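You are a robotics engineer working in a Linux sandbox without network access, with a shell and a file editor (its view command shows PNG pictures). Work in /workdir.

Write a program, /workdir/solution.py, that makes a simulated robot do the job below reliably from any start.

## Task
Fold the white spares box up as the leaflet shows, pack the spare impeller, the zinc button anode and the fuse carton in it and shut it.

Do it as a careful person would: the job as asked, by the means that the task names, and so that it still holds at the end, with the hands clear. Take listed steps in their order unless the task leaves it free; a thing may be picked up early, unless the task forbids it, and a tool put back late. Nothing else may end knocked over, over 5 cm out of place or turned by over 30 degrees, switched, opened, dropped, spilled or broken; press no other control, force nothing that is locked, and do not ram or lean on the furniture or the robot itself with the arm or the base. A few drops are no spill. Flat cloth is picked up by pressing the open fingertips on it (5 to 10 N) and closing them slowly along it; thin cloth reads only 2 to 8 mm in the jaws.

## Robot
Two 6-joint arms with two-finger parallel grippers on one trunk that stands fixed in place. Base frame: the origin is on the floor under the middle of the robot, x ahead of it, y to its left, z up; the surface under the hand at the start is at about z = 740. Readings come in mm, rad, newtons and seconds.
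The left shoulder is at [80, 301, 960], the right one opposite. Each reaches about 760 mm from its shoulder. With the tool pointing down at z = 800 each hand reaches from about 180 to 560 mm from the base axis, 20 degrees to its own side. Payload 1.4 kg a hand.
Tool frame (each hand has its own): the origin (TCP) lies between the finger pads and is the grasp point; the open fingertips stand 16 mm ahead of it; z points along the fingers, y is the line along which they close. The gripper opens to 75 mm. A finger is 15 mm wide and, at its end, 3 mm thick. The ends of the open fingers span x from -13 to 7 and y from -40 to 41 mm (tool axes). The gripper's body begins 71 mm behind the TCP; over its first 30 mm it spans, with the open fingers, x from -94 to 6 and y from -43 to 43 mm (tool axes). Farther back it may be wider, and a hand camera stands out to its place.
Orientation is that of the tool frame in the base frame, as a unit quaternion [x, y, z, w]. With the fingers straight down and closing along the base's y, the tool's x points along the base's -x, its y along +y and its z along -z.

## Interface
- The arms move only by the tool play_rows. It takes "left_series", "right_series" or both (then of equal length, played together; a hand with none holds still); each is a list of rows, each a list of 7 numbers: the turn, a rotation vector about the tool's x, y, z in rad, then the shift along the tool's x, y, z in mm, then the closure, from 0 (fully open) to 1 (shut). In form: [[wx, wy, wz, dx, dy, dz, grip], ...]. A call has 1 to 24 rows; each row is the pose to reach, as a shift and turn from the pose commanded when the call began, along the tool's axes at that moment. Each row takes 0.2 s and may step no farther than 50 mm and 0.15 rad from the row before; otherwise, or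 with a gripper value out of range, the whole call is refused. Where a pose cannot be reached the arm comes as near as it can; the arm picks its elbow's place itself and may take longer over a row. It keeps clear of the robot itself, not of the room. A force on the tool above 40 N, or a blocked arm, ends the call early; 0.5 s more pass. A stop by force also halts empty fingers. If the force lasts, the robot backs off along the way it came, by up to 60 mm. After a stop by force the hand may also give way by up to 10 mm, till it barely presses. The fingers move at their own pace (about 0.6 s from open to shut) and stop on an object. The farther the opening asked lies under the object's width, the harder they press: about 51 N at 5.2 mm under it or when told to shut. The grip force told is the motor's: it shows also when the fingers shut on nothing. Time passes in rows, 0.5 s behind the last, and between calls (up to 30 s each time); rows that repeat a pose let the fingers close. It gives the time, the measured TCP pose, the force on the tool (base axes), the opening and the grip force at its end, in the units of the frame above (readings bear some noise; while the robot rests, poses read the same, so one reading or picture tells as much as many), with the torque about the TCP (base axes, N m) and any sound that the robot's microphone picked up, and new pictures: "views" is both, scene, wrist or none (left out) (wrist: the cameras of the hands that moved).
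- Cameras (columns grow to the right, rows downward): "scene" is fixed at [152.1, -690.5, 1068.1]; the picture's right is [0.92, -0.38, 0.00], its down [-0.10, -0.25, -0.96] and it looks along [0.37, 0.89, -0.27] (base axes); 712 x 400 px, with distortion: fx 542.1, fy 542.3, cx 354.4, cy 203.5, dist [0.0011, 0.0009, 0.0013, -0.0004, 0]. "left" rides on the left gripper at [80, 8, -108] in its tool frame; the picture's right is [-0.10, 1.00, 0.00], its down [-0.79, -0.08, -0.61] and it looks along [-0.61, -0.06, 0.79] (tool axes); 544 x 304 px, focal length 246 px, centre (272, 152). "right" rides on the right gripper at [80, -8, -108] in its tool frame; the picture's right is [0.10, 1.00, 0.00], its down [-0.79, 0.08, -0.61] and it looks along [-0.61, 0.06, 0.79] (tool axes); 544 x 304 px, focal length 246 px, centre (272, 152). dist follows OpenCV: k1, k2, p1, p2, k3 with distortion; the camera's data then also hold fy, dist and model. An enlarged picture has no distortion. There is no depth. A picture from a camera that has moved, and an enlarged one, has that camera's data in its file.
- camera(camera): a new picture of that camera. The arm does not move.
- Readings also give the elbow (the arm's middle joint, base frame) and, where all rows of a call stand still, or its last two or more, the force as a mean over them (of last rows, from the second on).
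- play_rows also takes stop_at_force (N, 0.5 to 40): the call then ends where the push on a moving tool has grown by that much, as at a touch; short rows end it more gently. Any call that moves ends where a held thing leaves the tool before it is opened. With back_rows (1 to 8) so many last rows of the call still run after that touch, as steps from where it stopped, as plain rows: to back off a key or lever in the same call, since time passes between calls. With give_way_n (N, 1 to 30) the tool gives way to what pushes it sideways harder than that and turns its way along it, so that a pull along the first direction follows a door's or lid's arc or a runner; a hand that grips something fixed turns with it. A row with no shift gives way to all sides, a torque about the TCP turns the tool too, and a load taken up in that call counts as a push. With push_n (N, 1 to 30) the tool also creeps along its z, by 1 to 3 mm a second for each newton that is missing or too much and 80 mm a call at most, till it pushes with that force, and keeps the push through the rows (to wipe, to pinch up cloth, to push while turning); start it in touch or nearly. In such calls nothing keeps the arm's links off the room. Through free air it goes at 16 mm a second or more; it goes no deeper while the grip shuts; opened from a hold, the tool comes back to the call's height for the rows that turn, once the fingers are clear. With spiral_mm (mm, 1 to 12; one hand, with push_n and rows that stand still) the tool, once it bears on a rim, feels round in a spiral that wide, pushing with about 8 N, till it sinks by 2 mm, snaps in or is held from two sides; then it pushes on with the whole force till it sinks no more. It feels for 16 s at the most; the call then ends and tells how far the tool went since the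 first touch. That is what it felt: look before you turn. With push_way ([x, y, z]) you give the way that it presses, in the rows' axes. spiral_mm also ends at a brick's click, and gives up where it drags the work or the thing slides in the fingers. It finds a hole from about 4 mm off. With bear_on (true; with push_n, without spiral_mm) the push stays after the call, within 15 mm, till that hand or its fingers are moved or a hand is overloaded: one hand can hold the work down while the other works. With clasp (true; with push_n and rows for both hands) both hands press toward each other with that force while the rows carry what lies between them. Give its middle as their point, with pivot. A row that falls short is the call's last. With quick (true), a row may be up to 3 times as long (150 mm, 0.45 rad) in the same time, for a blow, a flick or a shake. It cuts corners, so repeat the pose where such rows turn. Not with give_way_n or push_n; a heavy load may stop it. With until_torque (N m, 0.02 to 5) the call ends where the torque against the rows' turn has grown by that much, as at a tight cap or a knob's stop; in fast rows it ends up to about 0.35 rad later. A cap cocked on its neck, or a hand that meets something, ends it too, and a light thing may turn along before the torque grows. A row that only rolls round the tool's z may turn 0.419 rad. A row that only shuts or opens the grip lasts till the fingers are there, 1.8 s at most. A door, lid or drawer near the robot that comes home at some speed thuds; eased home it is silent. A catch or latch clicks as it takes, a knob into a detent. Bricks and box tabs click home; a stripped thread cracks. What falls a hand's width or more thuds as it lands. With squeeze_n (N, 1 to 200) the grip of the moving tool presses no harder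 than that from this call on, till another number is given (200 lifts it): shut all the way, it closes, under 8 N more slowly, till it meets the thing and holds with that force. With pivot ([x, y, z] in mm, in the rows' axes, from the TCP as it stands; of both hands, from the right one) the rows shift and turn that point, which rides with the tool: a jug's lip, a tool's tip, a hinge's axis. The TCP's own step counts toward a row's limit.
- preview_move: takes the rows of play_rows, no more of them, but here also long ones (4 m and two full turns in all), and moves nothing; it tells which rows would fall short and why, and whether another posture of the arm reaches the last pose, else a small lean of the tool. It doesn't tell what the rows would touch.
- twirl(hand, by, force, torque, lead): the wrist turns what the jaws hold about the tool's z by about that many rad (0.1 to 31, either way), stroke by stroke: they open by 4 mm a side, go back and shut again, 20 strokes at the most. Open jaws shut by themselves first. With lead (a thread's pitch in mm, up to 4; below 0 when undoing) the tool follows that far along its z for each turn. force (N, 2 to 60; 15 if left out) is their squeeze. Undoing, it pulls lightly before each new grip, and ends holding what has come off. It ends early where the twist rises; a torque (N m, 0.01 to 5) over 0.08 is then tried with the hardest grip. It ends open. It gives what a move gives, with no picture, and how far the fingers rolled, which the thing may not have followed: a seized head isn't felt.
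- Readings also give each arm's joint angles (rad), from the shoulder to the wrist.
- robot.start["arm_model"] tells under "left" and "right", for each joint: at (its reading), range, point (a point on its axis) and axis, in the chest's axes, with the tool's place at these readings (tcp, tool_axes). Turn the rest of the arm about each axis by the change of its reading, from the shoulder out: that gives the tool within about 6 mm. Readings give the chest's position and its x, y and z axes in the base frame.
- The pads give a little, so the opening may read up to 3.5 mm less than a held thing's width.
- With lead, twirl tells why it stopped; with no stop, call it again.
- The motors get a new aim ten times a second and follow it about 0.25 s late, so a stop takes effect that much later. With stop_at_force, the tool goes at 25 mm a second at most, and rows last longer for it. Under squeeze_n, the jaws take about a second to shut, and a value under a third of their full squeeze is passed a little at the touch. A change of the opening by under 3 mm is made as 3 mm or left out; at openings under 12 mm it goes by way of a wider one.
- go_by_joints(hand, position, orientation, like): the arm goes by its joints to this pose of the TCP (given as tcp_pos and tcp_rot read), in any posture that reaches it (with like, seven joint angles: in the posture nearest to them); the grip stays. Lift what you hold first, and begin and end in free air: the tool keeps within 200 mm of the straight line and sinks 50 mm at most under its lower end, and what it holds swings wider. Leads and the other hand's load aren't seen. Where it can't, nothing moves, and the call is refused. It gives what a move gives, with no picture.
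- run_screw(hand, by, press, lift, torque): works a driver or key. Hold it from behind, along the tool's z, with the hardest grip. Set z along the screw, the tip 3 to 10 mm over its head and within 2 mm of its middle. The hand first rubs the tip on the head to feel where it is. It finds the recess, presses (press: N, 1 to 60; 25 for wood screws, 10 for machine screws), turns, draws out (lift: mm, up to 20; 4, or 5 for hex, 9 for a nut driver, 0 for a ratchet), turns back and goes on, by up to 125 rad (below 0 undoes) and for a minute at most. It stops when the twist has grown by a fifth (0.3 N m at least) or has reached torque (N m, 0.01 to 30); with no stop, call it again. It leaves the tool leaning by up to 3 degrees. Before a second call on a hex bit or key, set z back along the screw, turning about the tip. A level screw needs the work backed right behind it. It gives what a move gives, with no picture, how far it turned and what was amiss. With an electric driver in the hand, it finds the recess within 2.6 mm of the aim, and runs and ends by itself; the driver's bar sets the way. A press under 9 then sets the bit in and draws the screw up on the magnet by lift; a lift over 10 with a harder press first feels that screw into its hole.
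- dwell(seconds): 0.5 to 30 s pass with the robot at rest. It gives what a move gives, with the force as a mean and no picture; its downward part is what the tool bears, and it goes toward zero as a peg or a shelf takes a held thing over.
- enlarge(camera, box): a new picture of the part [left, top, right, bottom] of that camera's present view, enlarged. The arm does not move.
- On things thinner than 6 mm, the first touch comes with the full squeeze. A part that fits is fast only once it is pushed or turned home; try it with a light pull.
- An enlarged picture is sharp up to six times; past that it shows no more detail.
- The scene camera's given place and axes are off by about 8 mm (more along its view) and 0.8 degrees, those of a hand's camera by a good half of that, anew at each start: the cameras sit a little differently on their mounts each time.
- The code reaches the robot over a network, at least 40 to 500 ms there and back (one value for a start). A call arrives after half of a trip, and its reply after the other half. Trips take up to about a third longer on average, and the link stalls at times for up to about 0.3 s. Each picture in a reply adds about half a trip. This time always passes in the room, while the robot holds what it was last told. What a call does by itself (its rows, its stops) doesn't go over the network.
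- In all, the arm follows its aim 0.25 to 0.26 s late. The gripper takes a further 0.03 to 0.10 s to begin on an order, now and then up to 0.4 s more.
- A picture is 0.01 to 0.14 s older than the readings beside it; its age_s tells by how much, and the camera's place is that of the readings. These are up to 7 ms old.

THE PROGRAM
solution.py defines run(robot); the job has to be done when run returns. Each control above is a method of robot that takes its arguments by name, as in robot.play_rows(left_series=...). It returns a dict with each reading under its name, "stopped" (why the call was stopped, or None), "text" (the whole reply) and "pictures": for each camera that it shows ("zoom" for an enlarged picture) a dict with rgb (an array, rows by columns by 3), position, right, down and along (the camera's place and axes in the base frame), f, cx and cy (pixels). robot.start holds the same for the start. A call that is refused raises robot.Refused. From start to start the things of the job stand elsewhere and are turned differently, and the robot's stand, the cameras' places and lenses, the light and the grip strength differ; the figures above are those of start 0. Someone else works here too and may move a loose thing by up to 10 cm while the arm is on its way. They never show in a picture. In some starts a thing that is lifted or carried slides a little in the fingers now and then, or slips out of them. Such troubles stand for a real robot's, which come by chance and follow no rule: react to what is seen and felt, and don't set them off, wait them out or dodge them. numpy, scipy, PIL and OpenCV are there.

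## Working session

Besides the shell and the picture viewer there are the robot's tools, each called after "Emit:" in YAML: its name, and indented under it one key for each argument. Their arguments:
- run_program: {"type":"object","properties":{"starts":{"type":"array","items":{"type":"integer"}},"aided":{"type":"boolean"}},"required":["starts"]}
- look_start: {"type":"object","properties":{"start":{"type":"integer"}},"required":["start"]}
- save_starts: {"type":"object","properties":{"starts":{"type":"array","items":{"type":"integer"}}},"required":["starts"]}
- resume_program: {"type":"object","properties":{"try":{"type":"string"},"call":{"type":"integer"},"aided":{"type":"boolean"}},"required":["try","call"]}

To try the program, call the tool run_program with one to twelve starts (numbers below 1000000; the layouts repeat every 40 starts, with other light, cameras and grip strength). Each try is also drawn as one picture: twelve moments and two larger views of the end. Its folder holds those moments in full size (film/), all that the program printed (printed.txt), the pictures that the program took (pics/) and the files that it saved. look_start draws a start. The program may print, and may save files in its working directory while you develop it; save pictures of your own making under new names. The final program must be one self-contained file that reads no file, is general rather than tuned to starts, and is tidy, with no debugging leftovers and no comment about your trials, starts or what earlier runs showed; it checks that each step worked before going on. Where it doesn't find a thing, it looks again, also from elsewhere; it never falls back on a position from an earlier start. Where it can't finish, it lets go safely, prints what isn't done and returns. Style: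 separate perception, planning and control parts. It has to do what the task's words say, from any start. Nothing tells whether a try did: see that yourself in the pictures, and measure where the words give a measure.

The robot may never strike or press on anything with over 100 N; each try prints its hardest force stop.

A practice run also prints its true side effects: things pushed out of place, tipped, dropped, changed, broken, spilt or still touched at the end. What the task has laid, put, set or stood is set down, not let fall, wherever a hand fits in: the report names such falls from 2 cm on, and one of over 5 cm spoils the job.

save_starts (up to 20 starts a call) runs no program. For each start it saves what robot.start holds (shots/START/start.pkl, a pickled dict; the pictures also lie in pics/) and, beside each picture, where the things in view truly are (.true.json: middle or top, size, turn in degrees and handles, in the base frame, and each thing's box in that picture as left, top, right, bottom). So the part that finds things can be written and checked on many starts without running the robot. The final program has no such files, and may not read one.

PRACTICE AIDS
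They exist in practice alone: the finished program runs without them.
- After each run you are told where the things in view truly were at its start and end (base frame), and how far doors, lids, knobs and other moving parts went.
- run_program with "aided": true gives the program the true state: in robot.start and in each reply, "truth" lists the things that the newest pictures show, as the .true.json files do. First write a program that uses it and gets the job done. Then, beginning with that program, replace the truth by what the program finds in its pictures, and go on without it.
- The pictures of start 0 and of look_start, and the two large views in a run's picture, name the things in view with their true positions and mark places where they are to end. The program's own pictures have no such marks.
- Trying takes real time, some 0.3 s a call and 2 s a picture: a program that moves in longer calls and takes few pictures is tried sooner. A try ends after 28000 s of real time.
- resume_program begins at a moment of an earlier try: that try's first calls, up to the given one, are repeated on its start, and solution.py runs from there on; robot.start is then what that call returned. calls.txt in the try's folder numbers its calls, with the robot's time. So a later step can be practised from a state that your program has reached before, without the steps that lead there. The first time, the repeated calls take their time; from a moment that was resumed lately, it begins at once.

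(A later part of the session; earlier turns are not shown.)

```bash
cd /workdir && cat src/g_job.py
```

```text
Hold = collections.namedtuple("Hold", "holder hand place")


class Worker(Layout):
    """Moves the hands among the things, and keeps its idea of them up to date."""

    def __init__(self, arms):
        super().__init__(on_table(400, 0, 0))
        self.arms, self.models = arms, arms.model
        self.palettes, self.leads = {}, {name: [] for name in SPARES}
        self.held, self.busy, self.seen, self.packed = None, set(), False, set()

    # ----- Moving

    def travel(self, hand, q, grip=None):
        """Take a hand through free air to these joint angles."""
        arms, other = self.arms, opposite(hand)
        grip = arms.grip[hand] if grip is None else grip
        width = max(arms.width(hand), OPENING * (1 - grip))
        arms.swing(hand, self.route(self.models[hand], arms.wanted[hand], q, width, arms.hands()[other]), grip)

    def go_to(self, hand, T, grip=None):
        self.travel(hand, self.models[hand].joints_for(T)[0], grip)
        self.arms.settle(hand)

    def park(self, hand):
        if np.abs(self.arms.wanted[hand] - PARK[hand]).max() > 0.01:
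            self.travel(hand, PARK[hand])

    def make_way(self, hand, poses):
        """Park the other hand if it is idle and near any of these poses."""
        other = opposite(hand)
        at, width = self.arms.hands()[other]
        if other not in self.busy and any(hands_apart({hand: T, other: at}, {hand: OPENING, other: width}) < 70 for T in poses):
            self.park(other)

    def perform(self, script):
        arms, hand = self.arms, script.hand
        if all(h == hand for h, _, _ in script.poses()):
            self.make_way(hand, [T for _, T, _ in script.poses()][::3])
        self.seen = False
        for stroke in script.strokes:
            if stroke.free:
                self.go_to(hand, stroke.ways[hand][0].T, stroke.ways[hand][0].grip)
            elif stroke.ways:
                arms.move(stroke.ways, stroke.step, **({"squeeze_n": stroke.squeeze} if stroke.squeeze else {}))
            if stroke.reads and not stroke.reads[0] <= arms.width(hand) <= stroke.reads[1]:
                raise Hitch(f"the {hand} jaws read {arms.width(hand):.1f} mm where they should hold card")
            if stroke.hold:
                arms.wait(stroke.hold)
        self.angles.update(script.result)

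    def back_off(self, hand):
        """Let go of whatever the hand has and draw it back."""
        arms = self.arms
        T = arms.at(hand)
        grip = closure(arms.width(hand) + 22) if 0.3 < arms.width(hand) < 60 else arms.grip[hand]
        away = [backed(T, 45), shifted(T, 45 * Z)]
        away = max(away, key=lambda A: min(0, self.models[hand].joints_for(A)[1], self.clearances(hand, A, OPENING, {})["beam"]))
        try:
            arms.move({hand: [T, Aim(T, grip=grip), T, T, away]}, 10)
        except Hitch as hitch:
            print("While drawing back:", hitch)
        self.busy.discard(hand)
        if self.held and self.held.hand == hand:
            self.held = None

    def hold(self, holder):
        script = holding(self, holder)
        self.held = Hold(holder, script.hand, self.place)
        self.perform(script)
        self.busy.add(script.hand)

    def let_go(self):
        if self.held:
            holder, hand, _ = self.held
            T = self.arms.goal(hand)
            way = [T, shifted(T, 10 * Z)] if holder else [T, Aim(T, grip=closure(26)), T, T, shifted(T, 50 * Z)]
            self.arms.move({hand: way}, 10)
            self.busy.discard(hand)
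            self.held = None

    # ----- Looking

    def photograph(self, camera):
        picture = self.arms.picture(camera)
        picture.classes = self.palettes[camera].classes(picture.rgb)
        for hand in HANDS:
            if len(self.load[hand]):
                picture.hidden = picture.hidden | picture.covered([carry(self.arms.at(hand), self.load[hand])], 4)
        picture.blind = self.blind(picture)
        return picture

    def box_picture(self, hand):
        picture = self.photograph(hand)
        picture.blind = picture.blind | picture.covered([carry(at, SPARES[name].hull) for name, at in self.spares.items()], 8)
        return picture

    def look(self, hands, before=None, subject=()):
        """Bring the box's place and creases up to date; before holds the creases as they were ahead of the last step."""
        arms, pictures, taken, state = self.arms, [], {hand: [] for hand in HANDS}, None
        for k, hand in enumerate((list(hands) * 3)[:len(hands) + 2]):
            q = self.box_view(self.models[hand], arms.hands(), subject, taken[hand])
            if q is None:
                continue
            self.travel(hand, q)
            taken[hand].append(q)
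            pictures.insert(0, self.box_picture(hand))
            if k + 1 >= len(hands):
                state = locate_box(pictures, self.place, self.angles, before or self.angles)
                if state.wrong < 400:
                    break
        if state is None or state.wrong > 4000:
            raise Trouble("the box is not to be made out")
        self.set_place(state.place)
        self.angles, self.seen = state.angles, True

    def see_spares(self, picture):
        """Take in the spares that a picture shows well, and return their names."""
        masked, found = picture.blind | picture.covered(box_hulls(self.place, self.angles), 3), []
        for name in ("carton", "impeller", "anode"):
            spot = None if name in self.packed else spot_spares(picture, masked).get(name)
            if spot and spot[0] > 0.55:
                filled, place = fit_spare(picture, masked, name, spot[1])
                if filled > 0.7 and picture.shows(carry(place, SPARES[name].hull)).all():
                    self.spares[name] = place
                    found.append(name)
            if name in self.spares:
                masked = masked | picture.covered([carry(self.spares[name], SPARES[name].hull)], 2)
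        return found

    def view(self, target, distance):
        """Point the camera of a free hand at the target; returns that hand, or None."""
        for hand in sorted(set(HANDS) - self.busy, key=lambda h: np.linalg.norm(target - arm_base(h))):
            other = opposite(hand)
            beside_it = self.arms.hands()[other] if other in self.busy else (forward(other, PARK[other]), OPENING)
            q = next(self.viewpoints(self.models[hand], target, distance, beside_it), None)
            if q is not None:
                self.make_way(hand, [self.models[hand].tool(q)])
                self.travel(hand, q, OPEN)
                return hand
        return None

    def find_spare(self, name):
        """Look at a spare from close by: where it was last seen, where it seemed to be, then all over the table."""
        last = [self.spares[name][:3, 3]] if name in self.spares else []
        sweep = [np.array([x, y, TABLE]) for x in (300, 470, 640) for y in range(-600, 601, 200)]
        sweep = sorted((p for p in sweep if self.table.inset(p) > -60), key=lambda p: np.linalg.norm(p - (last + [self.place[:3, 3]])[0]))
        for target, distance in [(p, 280) for p in last + self.leads[name][:3]] + [(p, 350) for p in last + sweep]:
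            hand = self.view(target, distance)
            if hand and name in self.see_spares(self.photograph(hand)):
                at = self.spares[name][:3, 3]
                if np.linalg.norm(at - target) < 60 or ((hand := self.view(at, 280)) and name in self.see_spares(self.photograph(hand))):
                    return self.spares[name]
        raise Trouble(f"the {name} is not to be found")


# =============================================================================
# The job
# =============================================================================

class Job(Worker):
    def __init__(self, arms):
        super().__init__(arms)
        self.calibration, self.bench, self.sites, self.site = Calibration(self.models), None, {}, None

    # ----- Getting to know the place

    def first_sight(self):
        """Find the flat blank, and return the scene camera's picture."""
        arms = self.arms
        arms.play({hand: [(PARK[hand], NO_PUSH, OPEN)] * 4 for hand in HANDS})
        self.leaflet = on_table(520, 0, 0)
        scene = arms.picture("scene")
        found = find_blank(scene) or find_blank(Picture(arms.robot.start["pictures"]["scene"], "scene"))
        for y in (150, -150, 0, 300, -300):
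            if not found and (hand := self.view(np.array([400.0, y, TABLE]), 380)):
                found = find_blank(arms.picture(hand))
        if not found:
            raise Trouble("the flat box is not to be found")
        self.set_place(found[0])
        self.leaflet = on_table(max(480, carry(self.place, BLANK_RIM[0])[:, 0].max() - 30), self.place[1, 3], 0)
        self.calibration.new_place(self.place)
        return scene

    def calibrate(self, hand, count):
        """Fit the arm's model to views of the flat blank, and return the pictures."""
        calibration, pictures, sighted = self.calibration, [], 0
        self.park(opposite(hand))
        for q in itertools.islice(self.blank_views(self.models[hand], len(calibration.guesses)), 2 * count + 4):
            self.travel(hand, q, OPEN)
            picture, known = self.arms.picture(hand), len(calibration.sightings[hand]) > 2
            sighting = (known and sight_blank(picture, self.place, 14)) or sight_blank(picture, self.place, 40)
            if not sighting:
                continue
            seen_at = picture.pose @ inverse(sighting[0])
            if known and np.linalg.norm((seen_at - self.place)[:2, 3]) > 15:
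                calibration.new_place(seen_at)
                pictures = []
            calibration.add(hand, picture.joints, *sighting)
            pictures, sighted = pictures + [picture], sighted + 1
            if sighted == count:
                calibration.fingertips[hand] = find_fingertips(pictures, self.models[hand].mount) or calibration.fingertips.get(hand)
            calibration.solve(2)
            self.set_place(calibration.place())
            if sighted == count:
                return pictures
        raise Trouble(f"the {hand} camera cannot make out the flat box")

    def survey(self):
        """Calibrate the arms, and find the table, the leaflet and the spares."""
        arms, pictures = self.arms, {"scene": [self.first_sight()]}
        for hand in HANDS:
            pictures[hand] = self.calibrate(hand, 6)
            for picture in pictures[hand]:
                arms.situate(picture)
            self.palettes[hand] = Palette(pictures[hand], self.place)
            for x, y in ((350, 450), (580, 380), (560, 60), (300, 120)):
                q = next(self.viewpoints(self.models[hand], np.array([x, y * SIDE[hand], TABLE]), 340, arms.hands()[opposite(hand)]), None)
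                if q is not None:
                    self.travel(hand, q)
                    pictures[hand].append(arms.picture(hand))
        fit = locate_camera(pictures["scene"][0], self.place, 14)
        if fit:
            arms.scene_pose = pictures["scene"][0].pose = fit[0]
            self.palettes["scene"] = Palette(pictures["scene"], self.place)
        pictures = [picture for camera in self.palettes for picture in pictures[camera]]
        self.bench = Bench(self.place)
        for picture in pictures:
            arms.situate(picture)
            picture.classes = self.palettes[picture.camera].classes(picture.rgb)
            self.bench.add(picture)
        self.table, leaflet = self.bench.outline(), self.bench.leaflet()
        self.leaflet = self.leaflet if leaflet is None else leaflet
        spots = [spot_spares(p, self.blind(p) | p.covered(box_hulls(self.place, self.angles), 3)) for p in pictures]
        for name in SPARES:
            for _, place in sorted((spot[name] for spot in spots if name in spot), key=lambda spot: -spot[0]):
                if all(np.linalg.norm(place[:3, 3] - lead) > 60 for lead in self.leads[name]):
                    self.leads[name].append(place[:3, 3])
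        for name in ("carton", "impeller", "anode"):
            self.find_spare(name)
        self.sites = plan_sites(self, self.models)

    def clear_the_way(self):
        """Set aside the spares that lie where the card will slide or the hands will work."""
        path = [carry(blend(self.place, self.sites["tray"].place, s), BLANK_RIM[0][::2]) for s in np.linspace(0, 1.05, 12)]
        taken = np.vstack(path + [site.footprint() for site in self.sites.values()])
        for _ in range(8):
            blocking = [name for name, at in self.spares.items()
                        if spare_distance(name, at, taken * (1, 1, 0) + TABLE * Z).min() < min(22, spare_distance(name, at, path[0]).min() - 3)]
            if not blocking:
                return
            self.set_aside(blocking[0], taken)
        raise Trouble("the spares cannot be set aside")

    def lay_out(self):
        """Slide the flat blank to where both hands can work on it, and calibrate the arms there."""
        self.clear_the_way()
        self.look([self.front_hand])
        self.bring("tray")
        self.calibration.new_place(self.place)
        for hand in (self.front_hand, self.lid_hand):
            self.calibrate(hand, 7)

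    # ----- Folding

    def bring(self, name):
        """Move the box to the place for a group of steps."""
        site, arms, hand = self.sites[name], self.arms, self.front_hand
        for _ in range(8):
            if site.will_do(self.place):
                self.site = name, self.place
                return
            try:
                if name == "tray":
                    self.let_go()
                    scripts, reached = drag(self, self.models, site.place)
                    for script in scripts:
                        self.perform(script)
                    self.set_place(reached)
                else:
                    if not self.held or self.held.holder:
                        self.let_go()
                        self.hold(None)
                    self.park(self.lid_hand)
                    T = site.place @ inverse(self.place) @ arms.goal(hand)
                    arms.move({hand: [arms.goal(hand), T, T, Aim(T, -8 * Z)]}, 10)
                    self.set_place(site.place)
                    self.held = Hold(None, hand, self.place)
            except Hitch as hitch:
                self.recover(hitch)
            self.look([self.lid_hand if self.held else hand])
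        raise Trouble("the box cannot be brought within reach")

    def recover(self, hitch):
        """Get both hands off the box after a hitch."""
        print("Trying again, as", hitch)
        for hand in sorted(HANDS, key=lambda h: bool(self.held) and h == self.held.hand):
            if self.arms.at(hand)[2, 3] < TABLE + 220:
                self.back_off(hand)
        self.held, self.busy, self.seen = None, set(), False

    def get_ready(self, site, holder, subject=()):
        """Have the box in its place, held, and seen as it is now."""
        worker = opposite(holding(self, holder).hand)
        for _ in range(5):
            if self.site[0] != site or np.dot(gap(self.place, self.site[1]), (1, 4)) > 35:
                self.bring(site)
            try:
                if not self.held or self.held.holder != holder:
                    self.let_go()
                    self.hold(holder)
            except Hitch as hitch:
                self.recover(hitch)
            if not self.seen:
                self.look([worker], subject=subject)
            if self.held and gap(self.place, self.held.place)[0] < 12:
                return
            self.let_go()
        raise Trouble("the box cannot be held")

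    def fold(self, step):
        for again in range(4):
            self.get_ready(step.site, step.holder, step.least)
            before, script = dict(self.angles), step.plan(self, again)
            try:
                self.perform(script)
                if "inner" in step.least:
                    self.seat_tabs()
            except Hitch as hitch:
                self.recover(hitch)
                self.angles.update(script.result)
            self.look([script.hand], before, step.least)
            if all(self.angles[name] >= least for name, least in step.least.items()):
                return
        raise Trouble("the card does not stay folded")

    def seat_tabs(self):
        """With the fingers astride the double wall, work at it until both tabs have clicked home."""
        arms, hand = self.arms, self.front_hand
        for again in range(3):
            self.perform(squeeze_wall(self, True))
            for _ in range(3):
                if arms.clicks < 2:
                    self.perform(squeeze_wall(self, False))
            if arms.clicks < 2:
                self.perform(push_inner_wall(self))
            arms.move({hand: [shifted(arms.goal(hand), 65 * Z)]}, 12)
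            self.look([hand])
            self.perform(press_wall_top(self))
            if arms.clicks >= 2:
                return
            self.perform(straddle_wall(self))
        raise Trouble("the inner wall's tabs do not click home")

    # ----- Packing

    def grasp(self, name, plan):
        """Pick a spare up as planned by plan(place); returns the transfer, or None if there is no way."""
        arms, spare, transfer = self.arms, SPARES[name], None
        place = self.find_spare(name)
        for _ in range(5):
            del self.spares[name]
            before, transfer = transfer, plan(place)
            self.spares[name] = place
            if transfer is None:
                return None
            hand, T = transfer.hand, transfer.take
            if before and before.hand == hand and np.max(gap(before.take, T)) < 15:
                break
            self.make_way(hand, [T, transfer.put, shifted(transfer.put, 150 * Z)])
            self.go_to(hand, shifted(T, HOVER * Z), OPEN)
            if name not in self.see_spares(self.photograph(hand)):
                self.find_spare(name)
                transfer = None
            place = self.spares[name]
        else:
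            raise Hitch(f"the {name} does not show clearly")
        arms.move({hand: [shifted(T, HOVER * Z), shifted(T, 25 * Z)]}, 15)
        arms.move({hand: [T, T]}, 8)
        arms.move({hand: [Aim(T, grip=SHUT)] * 5}, squeeze_n=spare.squeeze)
        del self.spares[name]
        self.load[hand] = carry(inverse(T) @ place, box_surface(spare.hull.min(0), spare.hull.max(0), 20))
        self.check_grip(hand, name)
        arms.move({hand: [shifted(T, 35 * Z)]}, 10)
        self.check_grip(hand, name)
        return transfer

    def check_grip(self, hand, name):
        if abs(self.arms.width(hand) - SPARES[name].width) > 7:
            self.spares[name] = on_table(*self.arms.at(hand)[:2, 3], 0)
            self.load[hand] = np.zeros((0, 3))
            raise Hitch(f"the jaws read {self.arms.width(hand):.1f} mm where they should hold the {name}")

    def set_down(self, name, hand, T):
        arms = self.arms
        arms.move({hand: [shifted(T, 15 * Z), shifted(T, 3 * Z), Aim(T, -2 * Z), Aim(T, -2 * Z)]}, 10)
        self.check_grip(hand, name)
        arms.move({hand: [Aim(T, grip=closure(arms.width(hand) + 10)), T, T, shifted(T, (HOVER + 10) * Z)]}, 12)
        self.load[hand] = np.zeros((0, 3))

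    def set_aside(self, name, taken):
        """Carry a spare to a free spot of the table that is easy to reach."""
        def plan(place):
            spots = free_spots(self, self.bench, name, place, taken)
            ways = (plan_transfer(self, self.models, name, place, spot) for spot in [*spots[:4], *spots[4::1 + len(spots) // 12]])
            return next(filter(None, ways), None)

        try:
            transfer = self.grasp(name, plan)
            if transfer is None:
                raise Trouble(f"the {name} is out of reach")
            self.go_to(transfer.hand, shifted(transfer.put, 35 * Z))
            self.set_down(name, transfer.hand, transfer.put)
            self.spares[name] = transfer.place
        except Hitch as hitch:
            self.recover(hitch)

    def pack(self, name):
        (u, v), arms = SPARES[name].slot, self.arms
        for _ in range(6):
            self.bring("shut")
            self.let_go()
            along = self.u if name == "carton" else self.v
            try:
                transfer = self.grasp(name, lambda place: plan_transfer(self, self.models, name, place, self.spot(u, v, CARD), along))
                if transfer is None:
                    self.set_aside(name, self.sites["shut"].footprint())
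                    continue
                hand, T = transfer.hand, transfer.put
                self.go_to(hand, shifted(T, HOVER * Z))
                self.check_grip(hand, name)
                self.set_down(name, hand, T)
            except Hitch as hitch:
                self.recover(hitch)
                continue
            self.spares[name] = transfer.place
            self.packed.add(name)
            self.look([hand])
            return
        raise Trouble(f"the {name} cannot be put in")

    # ----- Shutting

    def press_lid_home(self):
        arms, hand, T, force = self.arms, self.front_hand, lid_press(self), 3.0
        arms.move({hand: [shifted(T, 50 * Z + 10 * self.v), shifted(T, 20 * Z), Aim(T, -force * Z), Aim(T, -force * Z)]}, 6)
        while (high := arms.at(hand)[2, 3] - T[2, 3]) > 0.5 and force < 12:
            force += min(0.7 * high + 0.5, 3)
            arms.move({hand: [Aim(T, -force * Z)] * 3})
        arms.move({self.lid_hand: [shifted(arms.goal(self.lid_hand), 30 * Z - 30 * self.v)]}, 10)
        arms.wait(HOLD_TIME)
        arms.move({hand: [T, shifted(T, 50 * Z)]}, 6)

    def shut(self):
        for _ in range(3):
            self.get_ready("shut", None, ("back", "lid", "flap"))
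            try:
                self.perform(stand_lid_up(self))
                self.busy.add(self.lid_hand)
                self.let_go()
                self.perform(tuck_flap(self))
                self.press_lid_home()
                self.busy.clear()
            except Hitch as hitch:
                self.recover(hitch)
            self.arms.wait(HOLD_TIME)
            self.angles.update(back=89.0, lid=90.0, flap=90.0)
            self.look(HANDS, {**self.angles, "back": 50.0, "lid": 45.0, "flap": 72.0}, ("lid", "flap"))
            if min(self.angles["back"], self.angles["lid"]) > 85 and self.angles["flap"] > 80:
                return
        raise Trouble("the lid does not stay shut")

    def stages(self):
        """What there is to do, in order: (description, action)."""
        yield "look over the table", self.survey
        yield "lay the flat box within reach", self.lay_out
        for step in procedure(self):
            yield step.what, lambda step=step: self.fold(step)
        for name in SPARES:
            yield f"pack the {name}", lambda name=name: self.pack(name)
        yield "shut the box", self.shut

    def withdraw(self):
        """Leave the hands empty and clear of everything."""
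        for hand in HANDS:
            if self.arms.at(hand)[2, 3] < TABLE + 120:
                self.back_off(hand)
        for hand in HANDS:
            self.park(hand)


def run(robot):
    job = Job(Arms(robot))
    stages = job.stages()
    for what, action in stages:
        try:
            action()
        except (Trouble, Hitch, robot.Refused) as trouble:
            print(f"Stopped, as {trouble}. Not done:", "; ".join(dict.fromkeys([what] + [later for later, _ in stages])))
            break
    job.withdraw()
```

```bash
cd /workdir && cat src/a_geometry.py src/b_arm.py src/c_box.py
```

```text
"""Fold the white spares box, pack the three spares in it and shut it."""
import collections
import copy
import itertools
import re

import cv2
import numpy as np
from scipy.optimize import least_squares
from scipy.spatial.distance import cdist
from scipy.spatial.transform import Rotation

# =============================================================================
# Geometry (mm and degrees; a pose is a 4 x 4 matrix)
# =============================================================================

HANDS = ("left", "right")
SIDE = {"left": 1, "right": -1}
TABLE = 740.0
X, Y, Z = np.eye(3)


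class Trouble(Exception):
    """A step did not work and cannot be put right."""


class Hitch(Exception):
    """A try at a step went wrong; the step may be tried again."""


def opposite(hand):
    return HANDS[1 - HANDS.index(hand)]


def unit(v):
    v = np.asarray(v, float)
    return v / np.linalg.norm(v)


def cosd(a):
    return np.cos(np.radians(a))


def sind(a):
    return np.sin(np.radians(a))


def wrap(a):
    return (a + 180.0) % 360.0 - 180.0


def spin(rotvec):
    return cv2.Rodrigues(np.asarray(rotvec, float))[0]


def spin_of(rot):
    return Rotation.from_matrix(rot).as_rotvec()


def turn(axis, angle):
    return spin(unit(axis) * np.radians(angle))


def pose(rot=None, at=(0, 0, 0)):
    T = np.eye(4)
    T[:3, :3] = np.eye(3) if rot is None else rot
    T[:3, 3] = at
    return T


def inverse(T):
    return pose(T[:3, :3].T, -T[:3, :3].T @ T[:3, 3])


def carry(T, points):
    return np.asarray(points, float) @ T[:3, :3].T + T[:3, 3]


def shifted(T, by):
    return pose(T[:3, :3], T[:3, 3] + by)


def about(point, rot):
    """The motion that turns by rot about the point."""
    point = np.asarray(point, float)
    return pose(rot, point - rot @ point)


def nudge(x):
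    """The small motion given by a shift and a rotation vector."""
    return pose(spin(x[3:6]), x[:3])


def on_table(x, y, yaw):
    return pose(turn(Z, yaw), (x, y, TABLE))


def yaw_of(T):
    return azimuth_of(T[:3, 0])


def blend(A, B, s):
    rot = A[:3, :3] @ spin(s * spin_of(A[:3, :3].T @ B[:3, :3]))
    return pose(rot, A[:3, 3] + s * (B[:3, 3] - A[:3, 3]))


def azimuth_of(v):
    return float(np.degrees(np.arctan2(v[1], v[0])))


def gap(A, B):
    """Distance and angle between two poses."""
    angle = np.linalg.norm(spin_of(A[:3, :3].T @ B[:3, :3]))
    return float(np.linalg.norm(A[:3, 3] - B[:3, 3])), float(np.degrees(angle))


def axes(z, x):
    """The rotation with this z axis whose x axis is nearest to x."""
    z = unit(z)
    x = unit(np.asarray(x, float) - z * np.dot(x, z))
    return np.column_stack([x, np.cross(z, x), z])


def box_surface(low, high, step):
    ticks = [np.linspace(a, b, max(2, int(np.ceil((b - a) / step)) + 1)) for a, b in zip(low, high)]
    points = np.stack(np.meshgrid(*ticks, indexing="ij"), -1).reshape(-1, 3)
    return points[((points == low) | (points == high)).any(1)]


def box_distance(points, low, high):
    d = np.maximum(low - points, points - high)
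    return np.linalg.norm(np.maximum(d, 0), axis=-1) + np.minimum(d.max(-1), 0)


DOWN = axes(-Z, -X)

# =============================================================================
# Model of an arm
# =============================================================================

# Joints as used here: azimuth, shoulder, elbow, wrist pitch, wrist yaw, roll.
JOINT_LOW = np.array([-2.58, -1.535, 0.035, -1.535, -1.535, -2.059])
JOINT_HIGH = np.array([2.58, 2.059, 3.054, 1.535, 1.535, 2.059])
UPPER_ARM, FOREARM, FOREARM_BEND = 264.0, 252.24, 0.2402
WRIST, HAND_LENGTH, HAND_OFFSET = 74.0, 166.3, 44.0
OPENING = 75.0
TIP = np.array([0.0, 0.0, 16.0])
STIFFNESS = np.array([80.0, 80.0, 80.0, 10.0, 10.0, 10.0]) * 1000.0  # N mm / rad


def arm_base(hand):
    return np.array([60.0, 300.0 * SIDE[hand], 960.0])


def joints_read(hand, reply):
    q, s = reply[hand + "_joint angles"], SIDE[hand]
    return np.array([-s * q[0], q[1], q[3], q[4], s * (q[5] - np.pi / 2), -s * q[6]])


def arm_chain(hand, q):
    """Shoulder, elbow, wrist pitch and wrist yaw points, and the tool's pose."""
    out = np.array([np.cos(q[0]), np.sin(q[0]), 0.0])
    left = np.array([-out[1], out[0], 0.0])
    fore, pitch = q[1] + q[2] - FOREARM_BEND, q[1] + q[2] + q[3] - np.pi / 2
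    shoulder = arm_base(hand) + 20.0 * out
    elbow = shoulder + UPPER_ARM * (np.sin(q[1]) * out + np.cos(q[1]) * Z)
    wrist = elbow + FOREARM * (np.sin(fore) * out + np.cos(fore) * Z)
    ahead = np.cos(pitch) * out - np.sin(pitch) * Z
    under = -np.sin(pitch) * out - np.cos(pitch) * Z
    z = np.cos(q[4]) * ahead + np.sin(q[4]) * left
    beside = np.sin(q[4]) * ahead - np.cos(q[4]) * left
    x = np.cos(q[5]) * under - np.sin(q[5]) * beside
    y = -np.sin(q[5]) * under - np.cos(q[5]) * beside
    knuckle = wrist + WRIST * ahead
    tool = pose(np.column_stack([x, y, z]), knuckle + HAND_LENGTH * z + HAND_OFFSET * x)
    return np.array([shoulder, elbow, wrist, knuckle]), tool


def forward(hand, q):
    return arm_chain(hand, q)[1]


def tip_jacobian(hand, q):
    """How far the fingertip moves for each joint's turn (mm / rad)."""
    tip = carry(forward(hand, q), TIP)
    return np.column_stack([(carry(forward(hand, q + 1e-5 * e), TIP) - tip) / 1e-5 for e in np.eye(6)])


def solve_arm(hand, T):
    """Joint angles for a tool pose, and the room left to the nearest limit (rad)."""
    x, z = T[:3, 0], T[:3, 2]
    w = T[:3, 3] - HAND_LENGTH * z - HAND_OFFSET * x - arm_base(hand)
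    azimuth = np.arctan2(w[1], w[0])
    out = np.array([np.cos(azimuth), np.sin(azimuth), 0.0])
    left = np.array([-out[1], out[0], 0.0])
    yaw = np.arcsin(np.clip(z @ left, -1, 1))
    pitch = np.arctan2(-z[2], z @ out)
    r, h = np.hypot(w[0], w[1]) - 20.0 - WRIST * np.cos(pitch), w[2] + WRIST * np.sin(pitch)
    span = np.hypot(r, h)
    bend = np.arccos(np.clip((span**2 - UPPER_ARM**2 - FOREARM**2) / (2 * UPPER_ARM * FOREARM), -1, 1))
    shoulder = np.arctan2(r, h) - np.arctan2(FOREARM * np.sin(bend), UPPER_ARM + FOREARM * np.cos(bend))
    elbow = bend + FOREARM_BEND
    under = -np.sin(pitch) * out - np.cos(pitch) * Z
    beside = np.sin(yaw) * (np.cos(pitch) * out - np.sin(pitch) * Z) - np.cos(yaw) * left
    q = np.array([azimuth, shoulder, elbow, pitch - shoulder - elbow + np.pi / 2, yaw, np.arctan2(-x @ beside, x @ under)])
    room = min((q - JOINT_LOW).min(), (JOINT_HIGH - q).min(), (UPPER_ARM + FOREARM - span) / 100.0)
    return q, float(room)


class ArmModel:
    """Where the tool and its camera truly are, given what the motors read."""

    # Joint zeros, base shift and turn, camera shift and turn, sag of three joints.
    SPREAD = np.r_[np.radians([0.3, 0.5, 0.5, 2.5, 2.5, 2.5]), 8, 4, 2.5, np.radians([0.4, 0.4, 0.5]),
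                   [5.0] * 3, np.radians([0.4] * 3), np.radians([0.5] * 3)]

    def __init__(self, hand, start):
        self.hand = hand
        self.usual = np.zeros(len(self.SPREAD))
        self.usual[[1, 2, 9, 10, 18, 19, 20]] = np.radians([0.15, 0.35, 0.45 * SIDE[hand], -0.45, 0.3, 0.15, 0.95])
        self.x = self.usual.copy()
        self.lens = Picture(start["pictures"][hand], hand)
        self.mount = inverse(forward(hand, joints_read(hand, start))) @ self.lens.pose

    def offsets(self, q, x):
        fore = np.sin(q[1] + q[2] - FOREARM_BEND)
        hand = np.sin(q[1] + q[2] + q[3]) * np.cos(q[4])
        return x[:6] + np.r_[0, x[18:21] * [np.sin(q[1]) + 0.7 * fore + 0.3 * hand - 1.3, fore + 0.4 * hand - 1, hand], 0, 0]

    def base(self, x):
        foot = arm_base(self.hand)
        return shifted(about(foot, spin(x[9:12])), x[6:9])

    def tool(self, q, x=None):
        x = self.x if x is None else x
        return self.base(x) @ forward(self.hand, q + self.offsets(q, x))

    def camera_mount(self, x=None):
        x = self.x if x is None else x
        return pose(spin(x[15:18]) @ self.mount[:3, :3], self.mount[:3, 3] + x[12:15])

    def joints_for(self, T):
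        """The motor readings at which the tool truly has this pose, and their room."""
        q, room = solve_arm(self.hand, inverse(self.base(self.x)) @ T)
        span_room = room if room < min((q - JOINT_LOW).min(), (JOINT_HIGH - q).min()) else np.inf
        q = q - self.offsets(q, self.x)
        return q, float(min((q - JOINT_LOW).min(), (JOINT_HIGH - q).min(), span_room))


class Calibration:
    """Fits both arms' models, and the places where the flat blank has lain, to sightings of the blank."""

    def __init__(self, models):
        self.models, self.fingertips = models, {}
        self.sightings = {hand: [] for hand in HANDS}
        self.guesses, self.shifts = [], []

    def new_place(self, guess):
        self.guesses.append(np.array([*guess[:2, 3], yaw_of(guess)]))
        self.shifts.append(np.zeros(3))

    def place(self, index=-1, shifts=None):
        shifts = self.shifts if shifts is None else shifts
        return on_table(*(self.guesses[index] + shifts[index] * (14, 14, 1.2)))

    def add(self, hand, q, camera, information):
        """Take in a camera's pose in the frame of the blank at its latest place."""
        noise = np.linalg.inv(information) + np.diag(np.r_[[0.5] * 3, np.radians([0.15] * 3)] ** 2)
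        self.sightings[hand].append((q, camera, np.linalg.cholesky(np.linalg.inv(noise)).T, len(self.guesses) - 1))

    def misfit(self, hand, u, shifts):
        model = self.models[hand]
        x = model.usual + u * model.SPREAD
        mount, out = model.camera_mount(x), [u]
        places = [self.place(i, shifts) for i in range(len(shifts))]
        for q, camera, root, index in self.sightings[hand]:
            D = inverse(places[index] @ camera) @ model.tool(q, x) @ mount
            out.append(root @ np.r_[D[:3, 3], cv2.Rodrigues(D[:3, :3])[0].ravel()])
        if self.fingertips.get(hand):
            lens, pixels = self.fingertips[hand]
            out.append((lens.project(SEEN_TIPS, mount)[0] - pixels).ravel() / 0.4)
        return np.concatenate(out)

    def solve(self, rounds=3):
        """Refit everything; returns the remaining misfit in units of its noise."""
        n = len(ArmModel.SPREAD)
        u = np.concatenate([(m.x - m.usual) / m.SPREAD for m in map(self.models.get, HANDS)] + self.shifts)
        for _ in range(rounds):
            shared = np.arange(2 * n, len(u))
            H, g, left = np.zeros((len(u), len(u))), np.zeros(len(u)), []
            H[shared, shared], g[shared] = 1.0, u[shared]
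            for k, hand in enumerate(HANDS):
                own = np.r_[k * n + np.arange(n), shared]
                r, *moved = (self.misfit(hand, w[:n], w[n:].reshape(-1, 3))
                             for w in u[own] + np.vstack([np.zeros(len(own)), 1e-4 * np.eye(len(own))]))
                J, weight = (np.array(moved) - r).T / 1e-4, 1 / np.sqrt(1 + (r / 2.5) ** 2)
                H[np.ix_(own, own)] += J.T @ (J * weight[:, None])
                g[own] += J.T @ (weight * r)
                left += list(r[n:])
            u = u - np.linalg.solve(H, g)
        for k, model in enumerate(map(self.models.get, HANDS)):
            model.x = model.usual + u[k * n:(k + 1) * n] * model.SPREAD
        self.shifts = list(u[2 * n:].reshape(-1, 3))
        return float(np.sqrt(np.mean(np.square(left))))


# =============================================================================
# Model of the box
# =============================================================================

# The box frame has its origin on the table under the middle of the floor; y points to the lid.
CARD = 3.0
HALF_X, HALF_Y, WALL = 96.5, 76.5, 53.0
EAR_HINGE, EAR = 73.2, 59.5
WING_HINGE, WING = 92.1, 44.6
LID, FLAP, WALL_TOP, INNER = 143.1, 44.0, 6.7, 51.7


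def symmetric(half):
    return half + [(-x, y) for x, y in half[::-1]]


def mirrored(outline, sx, sy=1):
    outline = [(sx * x, sy * y) for x, y in outline]
    return outline if sx * sy > 0 else outline[::-1]


def make_panels():
    """name: (parent, point of the crease, its axis, outline anticlockwise), all in the flat blank."""
    panels = {
        "floor": (None, None, None, symmetric([(96.5, -76.5), (96.5, 76.5)])),
        "front": ("floor", (0, -76.5), -X, symmetric([(97.8, -129.5), (97.8, -84), (96.5, -76.5)])),
        "top": ("front", (0, -129.5), -X, symmetric([(93.2, -136.2), (93.5, -129.5)])),
        "inner": ("top", (0, -136.2), -X, symmetric([(36, -188), (37.5, -191), (68.5, -191), (70, -188),
                                                    (90.5, -188), (93.2, -136.2)])),
        "back": ("floor", (0, 76.5), X, symmetric([(96.5, 76.5), (96.5, 129.6)])),
        "lid": ("back", (0, 129.6), X, symmetric([(92.3, 129.6), (92.3, 272.7)])),
        "flap": ("lid", (0, 272.7), X, symmetric([(87.2, 272.7), (75.2, 316.7)])),
    }
    side = [(96.5, -73.2), (149.3, -73.2), (149.3, 73.2), (96.5, 73.2)]
    ear = [(100, 73.2), (147.5, 73.2), (147.5, 113.2), (137.5, 133), (100, 133)]
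    wing = [(92.1, 136), (99, 137.3), (110, 144), (119, 153), (128, 167), (136.7, 185), (136.7, 248), (92.1, 265.6)]
    for s, sign in ((1, "+"), (-1, "-")):
        panels["side" + sign] = ("floor", (s * HALF_X, 0), -s * Y, mirrored(side, s))
        panels["front ear" + sign] = ("side" + sign, (0, -EAR_HINGE), -X, mirrored(ear, s, -1))
        panels["back ear" + sign] = ("side" + sign, (0, EAR_HINGE), X, mirrored(ear, s))
        panels["wing" + sign] = ("lid", (s * WING_HINGE, 0), -s * Y, mirrored(wing, s))
    return panels


PANELS = make_panels()
CREASES = list(PANELS)[1:]


def panel_poses(place, angles):
    """For each panel, the motion that takes it from the flat blank to where it is."""
    poses = {"floor": place}
    for name, (parent, point, axis, _) in PANELS.items():
        if parent:
            poses[name] = poses[parent] @ about((*point, CARD / 2), turn(axis, angles.get(name, 0.0)))
    return poses


def box_hulls(place, angles):
    return [carry(P, [(*corner, z) for corner in PANELS[name][3] for z in (0, CARD)])
            for name, P in panel_poses(place, angles).items()]


def hull_planes(outline):
    hull = cv2.convexHull(np.array(outline, np.float32))[:, 0].astype(float)
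    along = np.roll(hull, -1, 0) - hull
    normal = np.column_stack([along[:, 1], -along[:, 0]]) / np.linalg.norm(along, axis=1)[:, None]
    return normal, (hull * normal).sum(1)


PANEL_PLANES = {name: hull_planes(panel[3]) for name, panel in PANELS.items()}


def beside(name, points):
    """How far points of the flat blank lie outside a panel."""
    normal, offset = PANEL_PLANES[name]
    return (points[..., :2] @ normal.T - offset).max(-1)


def panel_distance(name, place, points):
    p = (points - place[:3, 3]) @ place[:3, :3]
    out, over = beside(name, p), np.abs(p[:, 2] - CARD / 2) - CARD / 2
    return np.hypot(np.maximum(out, 0), np.maximum(over, 0)) + np.minimum(np.maximum(out, over), 0)


def edge_samples(outline, step):
    """Points along an outline, and the outward normals there."""
    points, normals = [], []
    for a, b in zip(np.array(outline, float), np.roll(np.array(outline, float), -1, 0)):
        length = np.linalg.norm(b - a)
        if length > 10:
            d = (b - a) / length
            for t in np.linspace(3, length - 3, max(2, int((length - 6) / step) + 1)):
                points.append([*(a + t * d), 0])
                normals.append([d[1], -d[0], 0])
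    return np.array(points), np.array(normals)


def on_blank(points, margin=0.0):
    return np.any([beside(name, points) < margin for name in PANELS], 0)


PANEL_RIMS = {name: edge_samples(panel[3], 4.0) for name, panel in PANELS.items()}


def make_blank_rim():
    points, normals = map(np.vstack, zip(*PANEL_RIMS.values()))
    free = ~on_blank(points + 4.5 * normals) & ~on_blank(points + 8 * normals)
    return points[free] + CARD * Z, normals[free]


BLANK_RIM = make_blank_rim()



# =============================================================================
# Models of the other things
# =============================================================================

LEAFLET_SIZE, LEAFLET_LEAN = (420.0, 297.0), 30.0


def leaflet_distance(stand, points):
    """Distance from the wedge that the leaflet and its prop fill."""
    x, y, z = carry(inverse(stand), points).T
    width, length = LEAFLET_SIZE
    return np.max([z * sind(LEAFLET_LEAN) - x * cosd(LEAFLET_LEAN), np.abs(y) - width / 2 - 10,
                   z - length * cosd(LEAFLET_LEAN)], 0)


def leaflet_hull(stand):
    width, length = LEAFLET_SIZE
    sheet = box_surface((-8, -width / 2 - 10, 0), (0, width / 2 + 10, length + 10), 30) @ turn(Y, LEAFLET_LEAN).T
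    return carry(stand, np.vstack([sheet, sheet * (1.2, 1, 0)]))


class Table:
    """The table's top: a rectangle with these limits along axes that are turned by yaw."""

    DEPTH = 640.0

    def __init__(self, yaw, near, right, left):
        self.place, self.low, self.high = on_table(0, 0, yaw), np.array([near, right]), np.array([near + self.DEPTH, left])
        self.hull = carry(self.place, box_surface((*self.low, -1), (*self.high, 0), 40))

    def inset(self, points):
        return -box_distance(carry(inverse(self.place), points)[..., :2], self.low, self.high)


def drum(foot, top, height):
    return np.array([(r * cosd(a), r * sind(a), z) for r, z in ((foot, 0), (top, height)) for a in range(0, 360, 15)])


# hull: standing on the origin; width: what the jaws read on it; slot: its place (u, v) in the box.
Spare = collections.namedtuple("Spare", "hull colour radius width squeeze slot")
SPARES = {"impeller": Spare(drum(24, 24, 22), "dark", 26, 49, 20, (-38, 27)),
          "anode": Spare(drum(23, 19, 20) + 2 * Z, "grey", 24, 47, 40, (38, 27)),
          "carton": Spare(box_surface((-37.5, -22.5, 0), (37.5, 22.5, 20), 80), "yellow", 44, 45, 14, (0, -31))}
```

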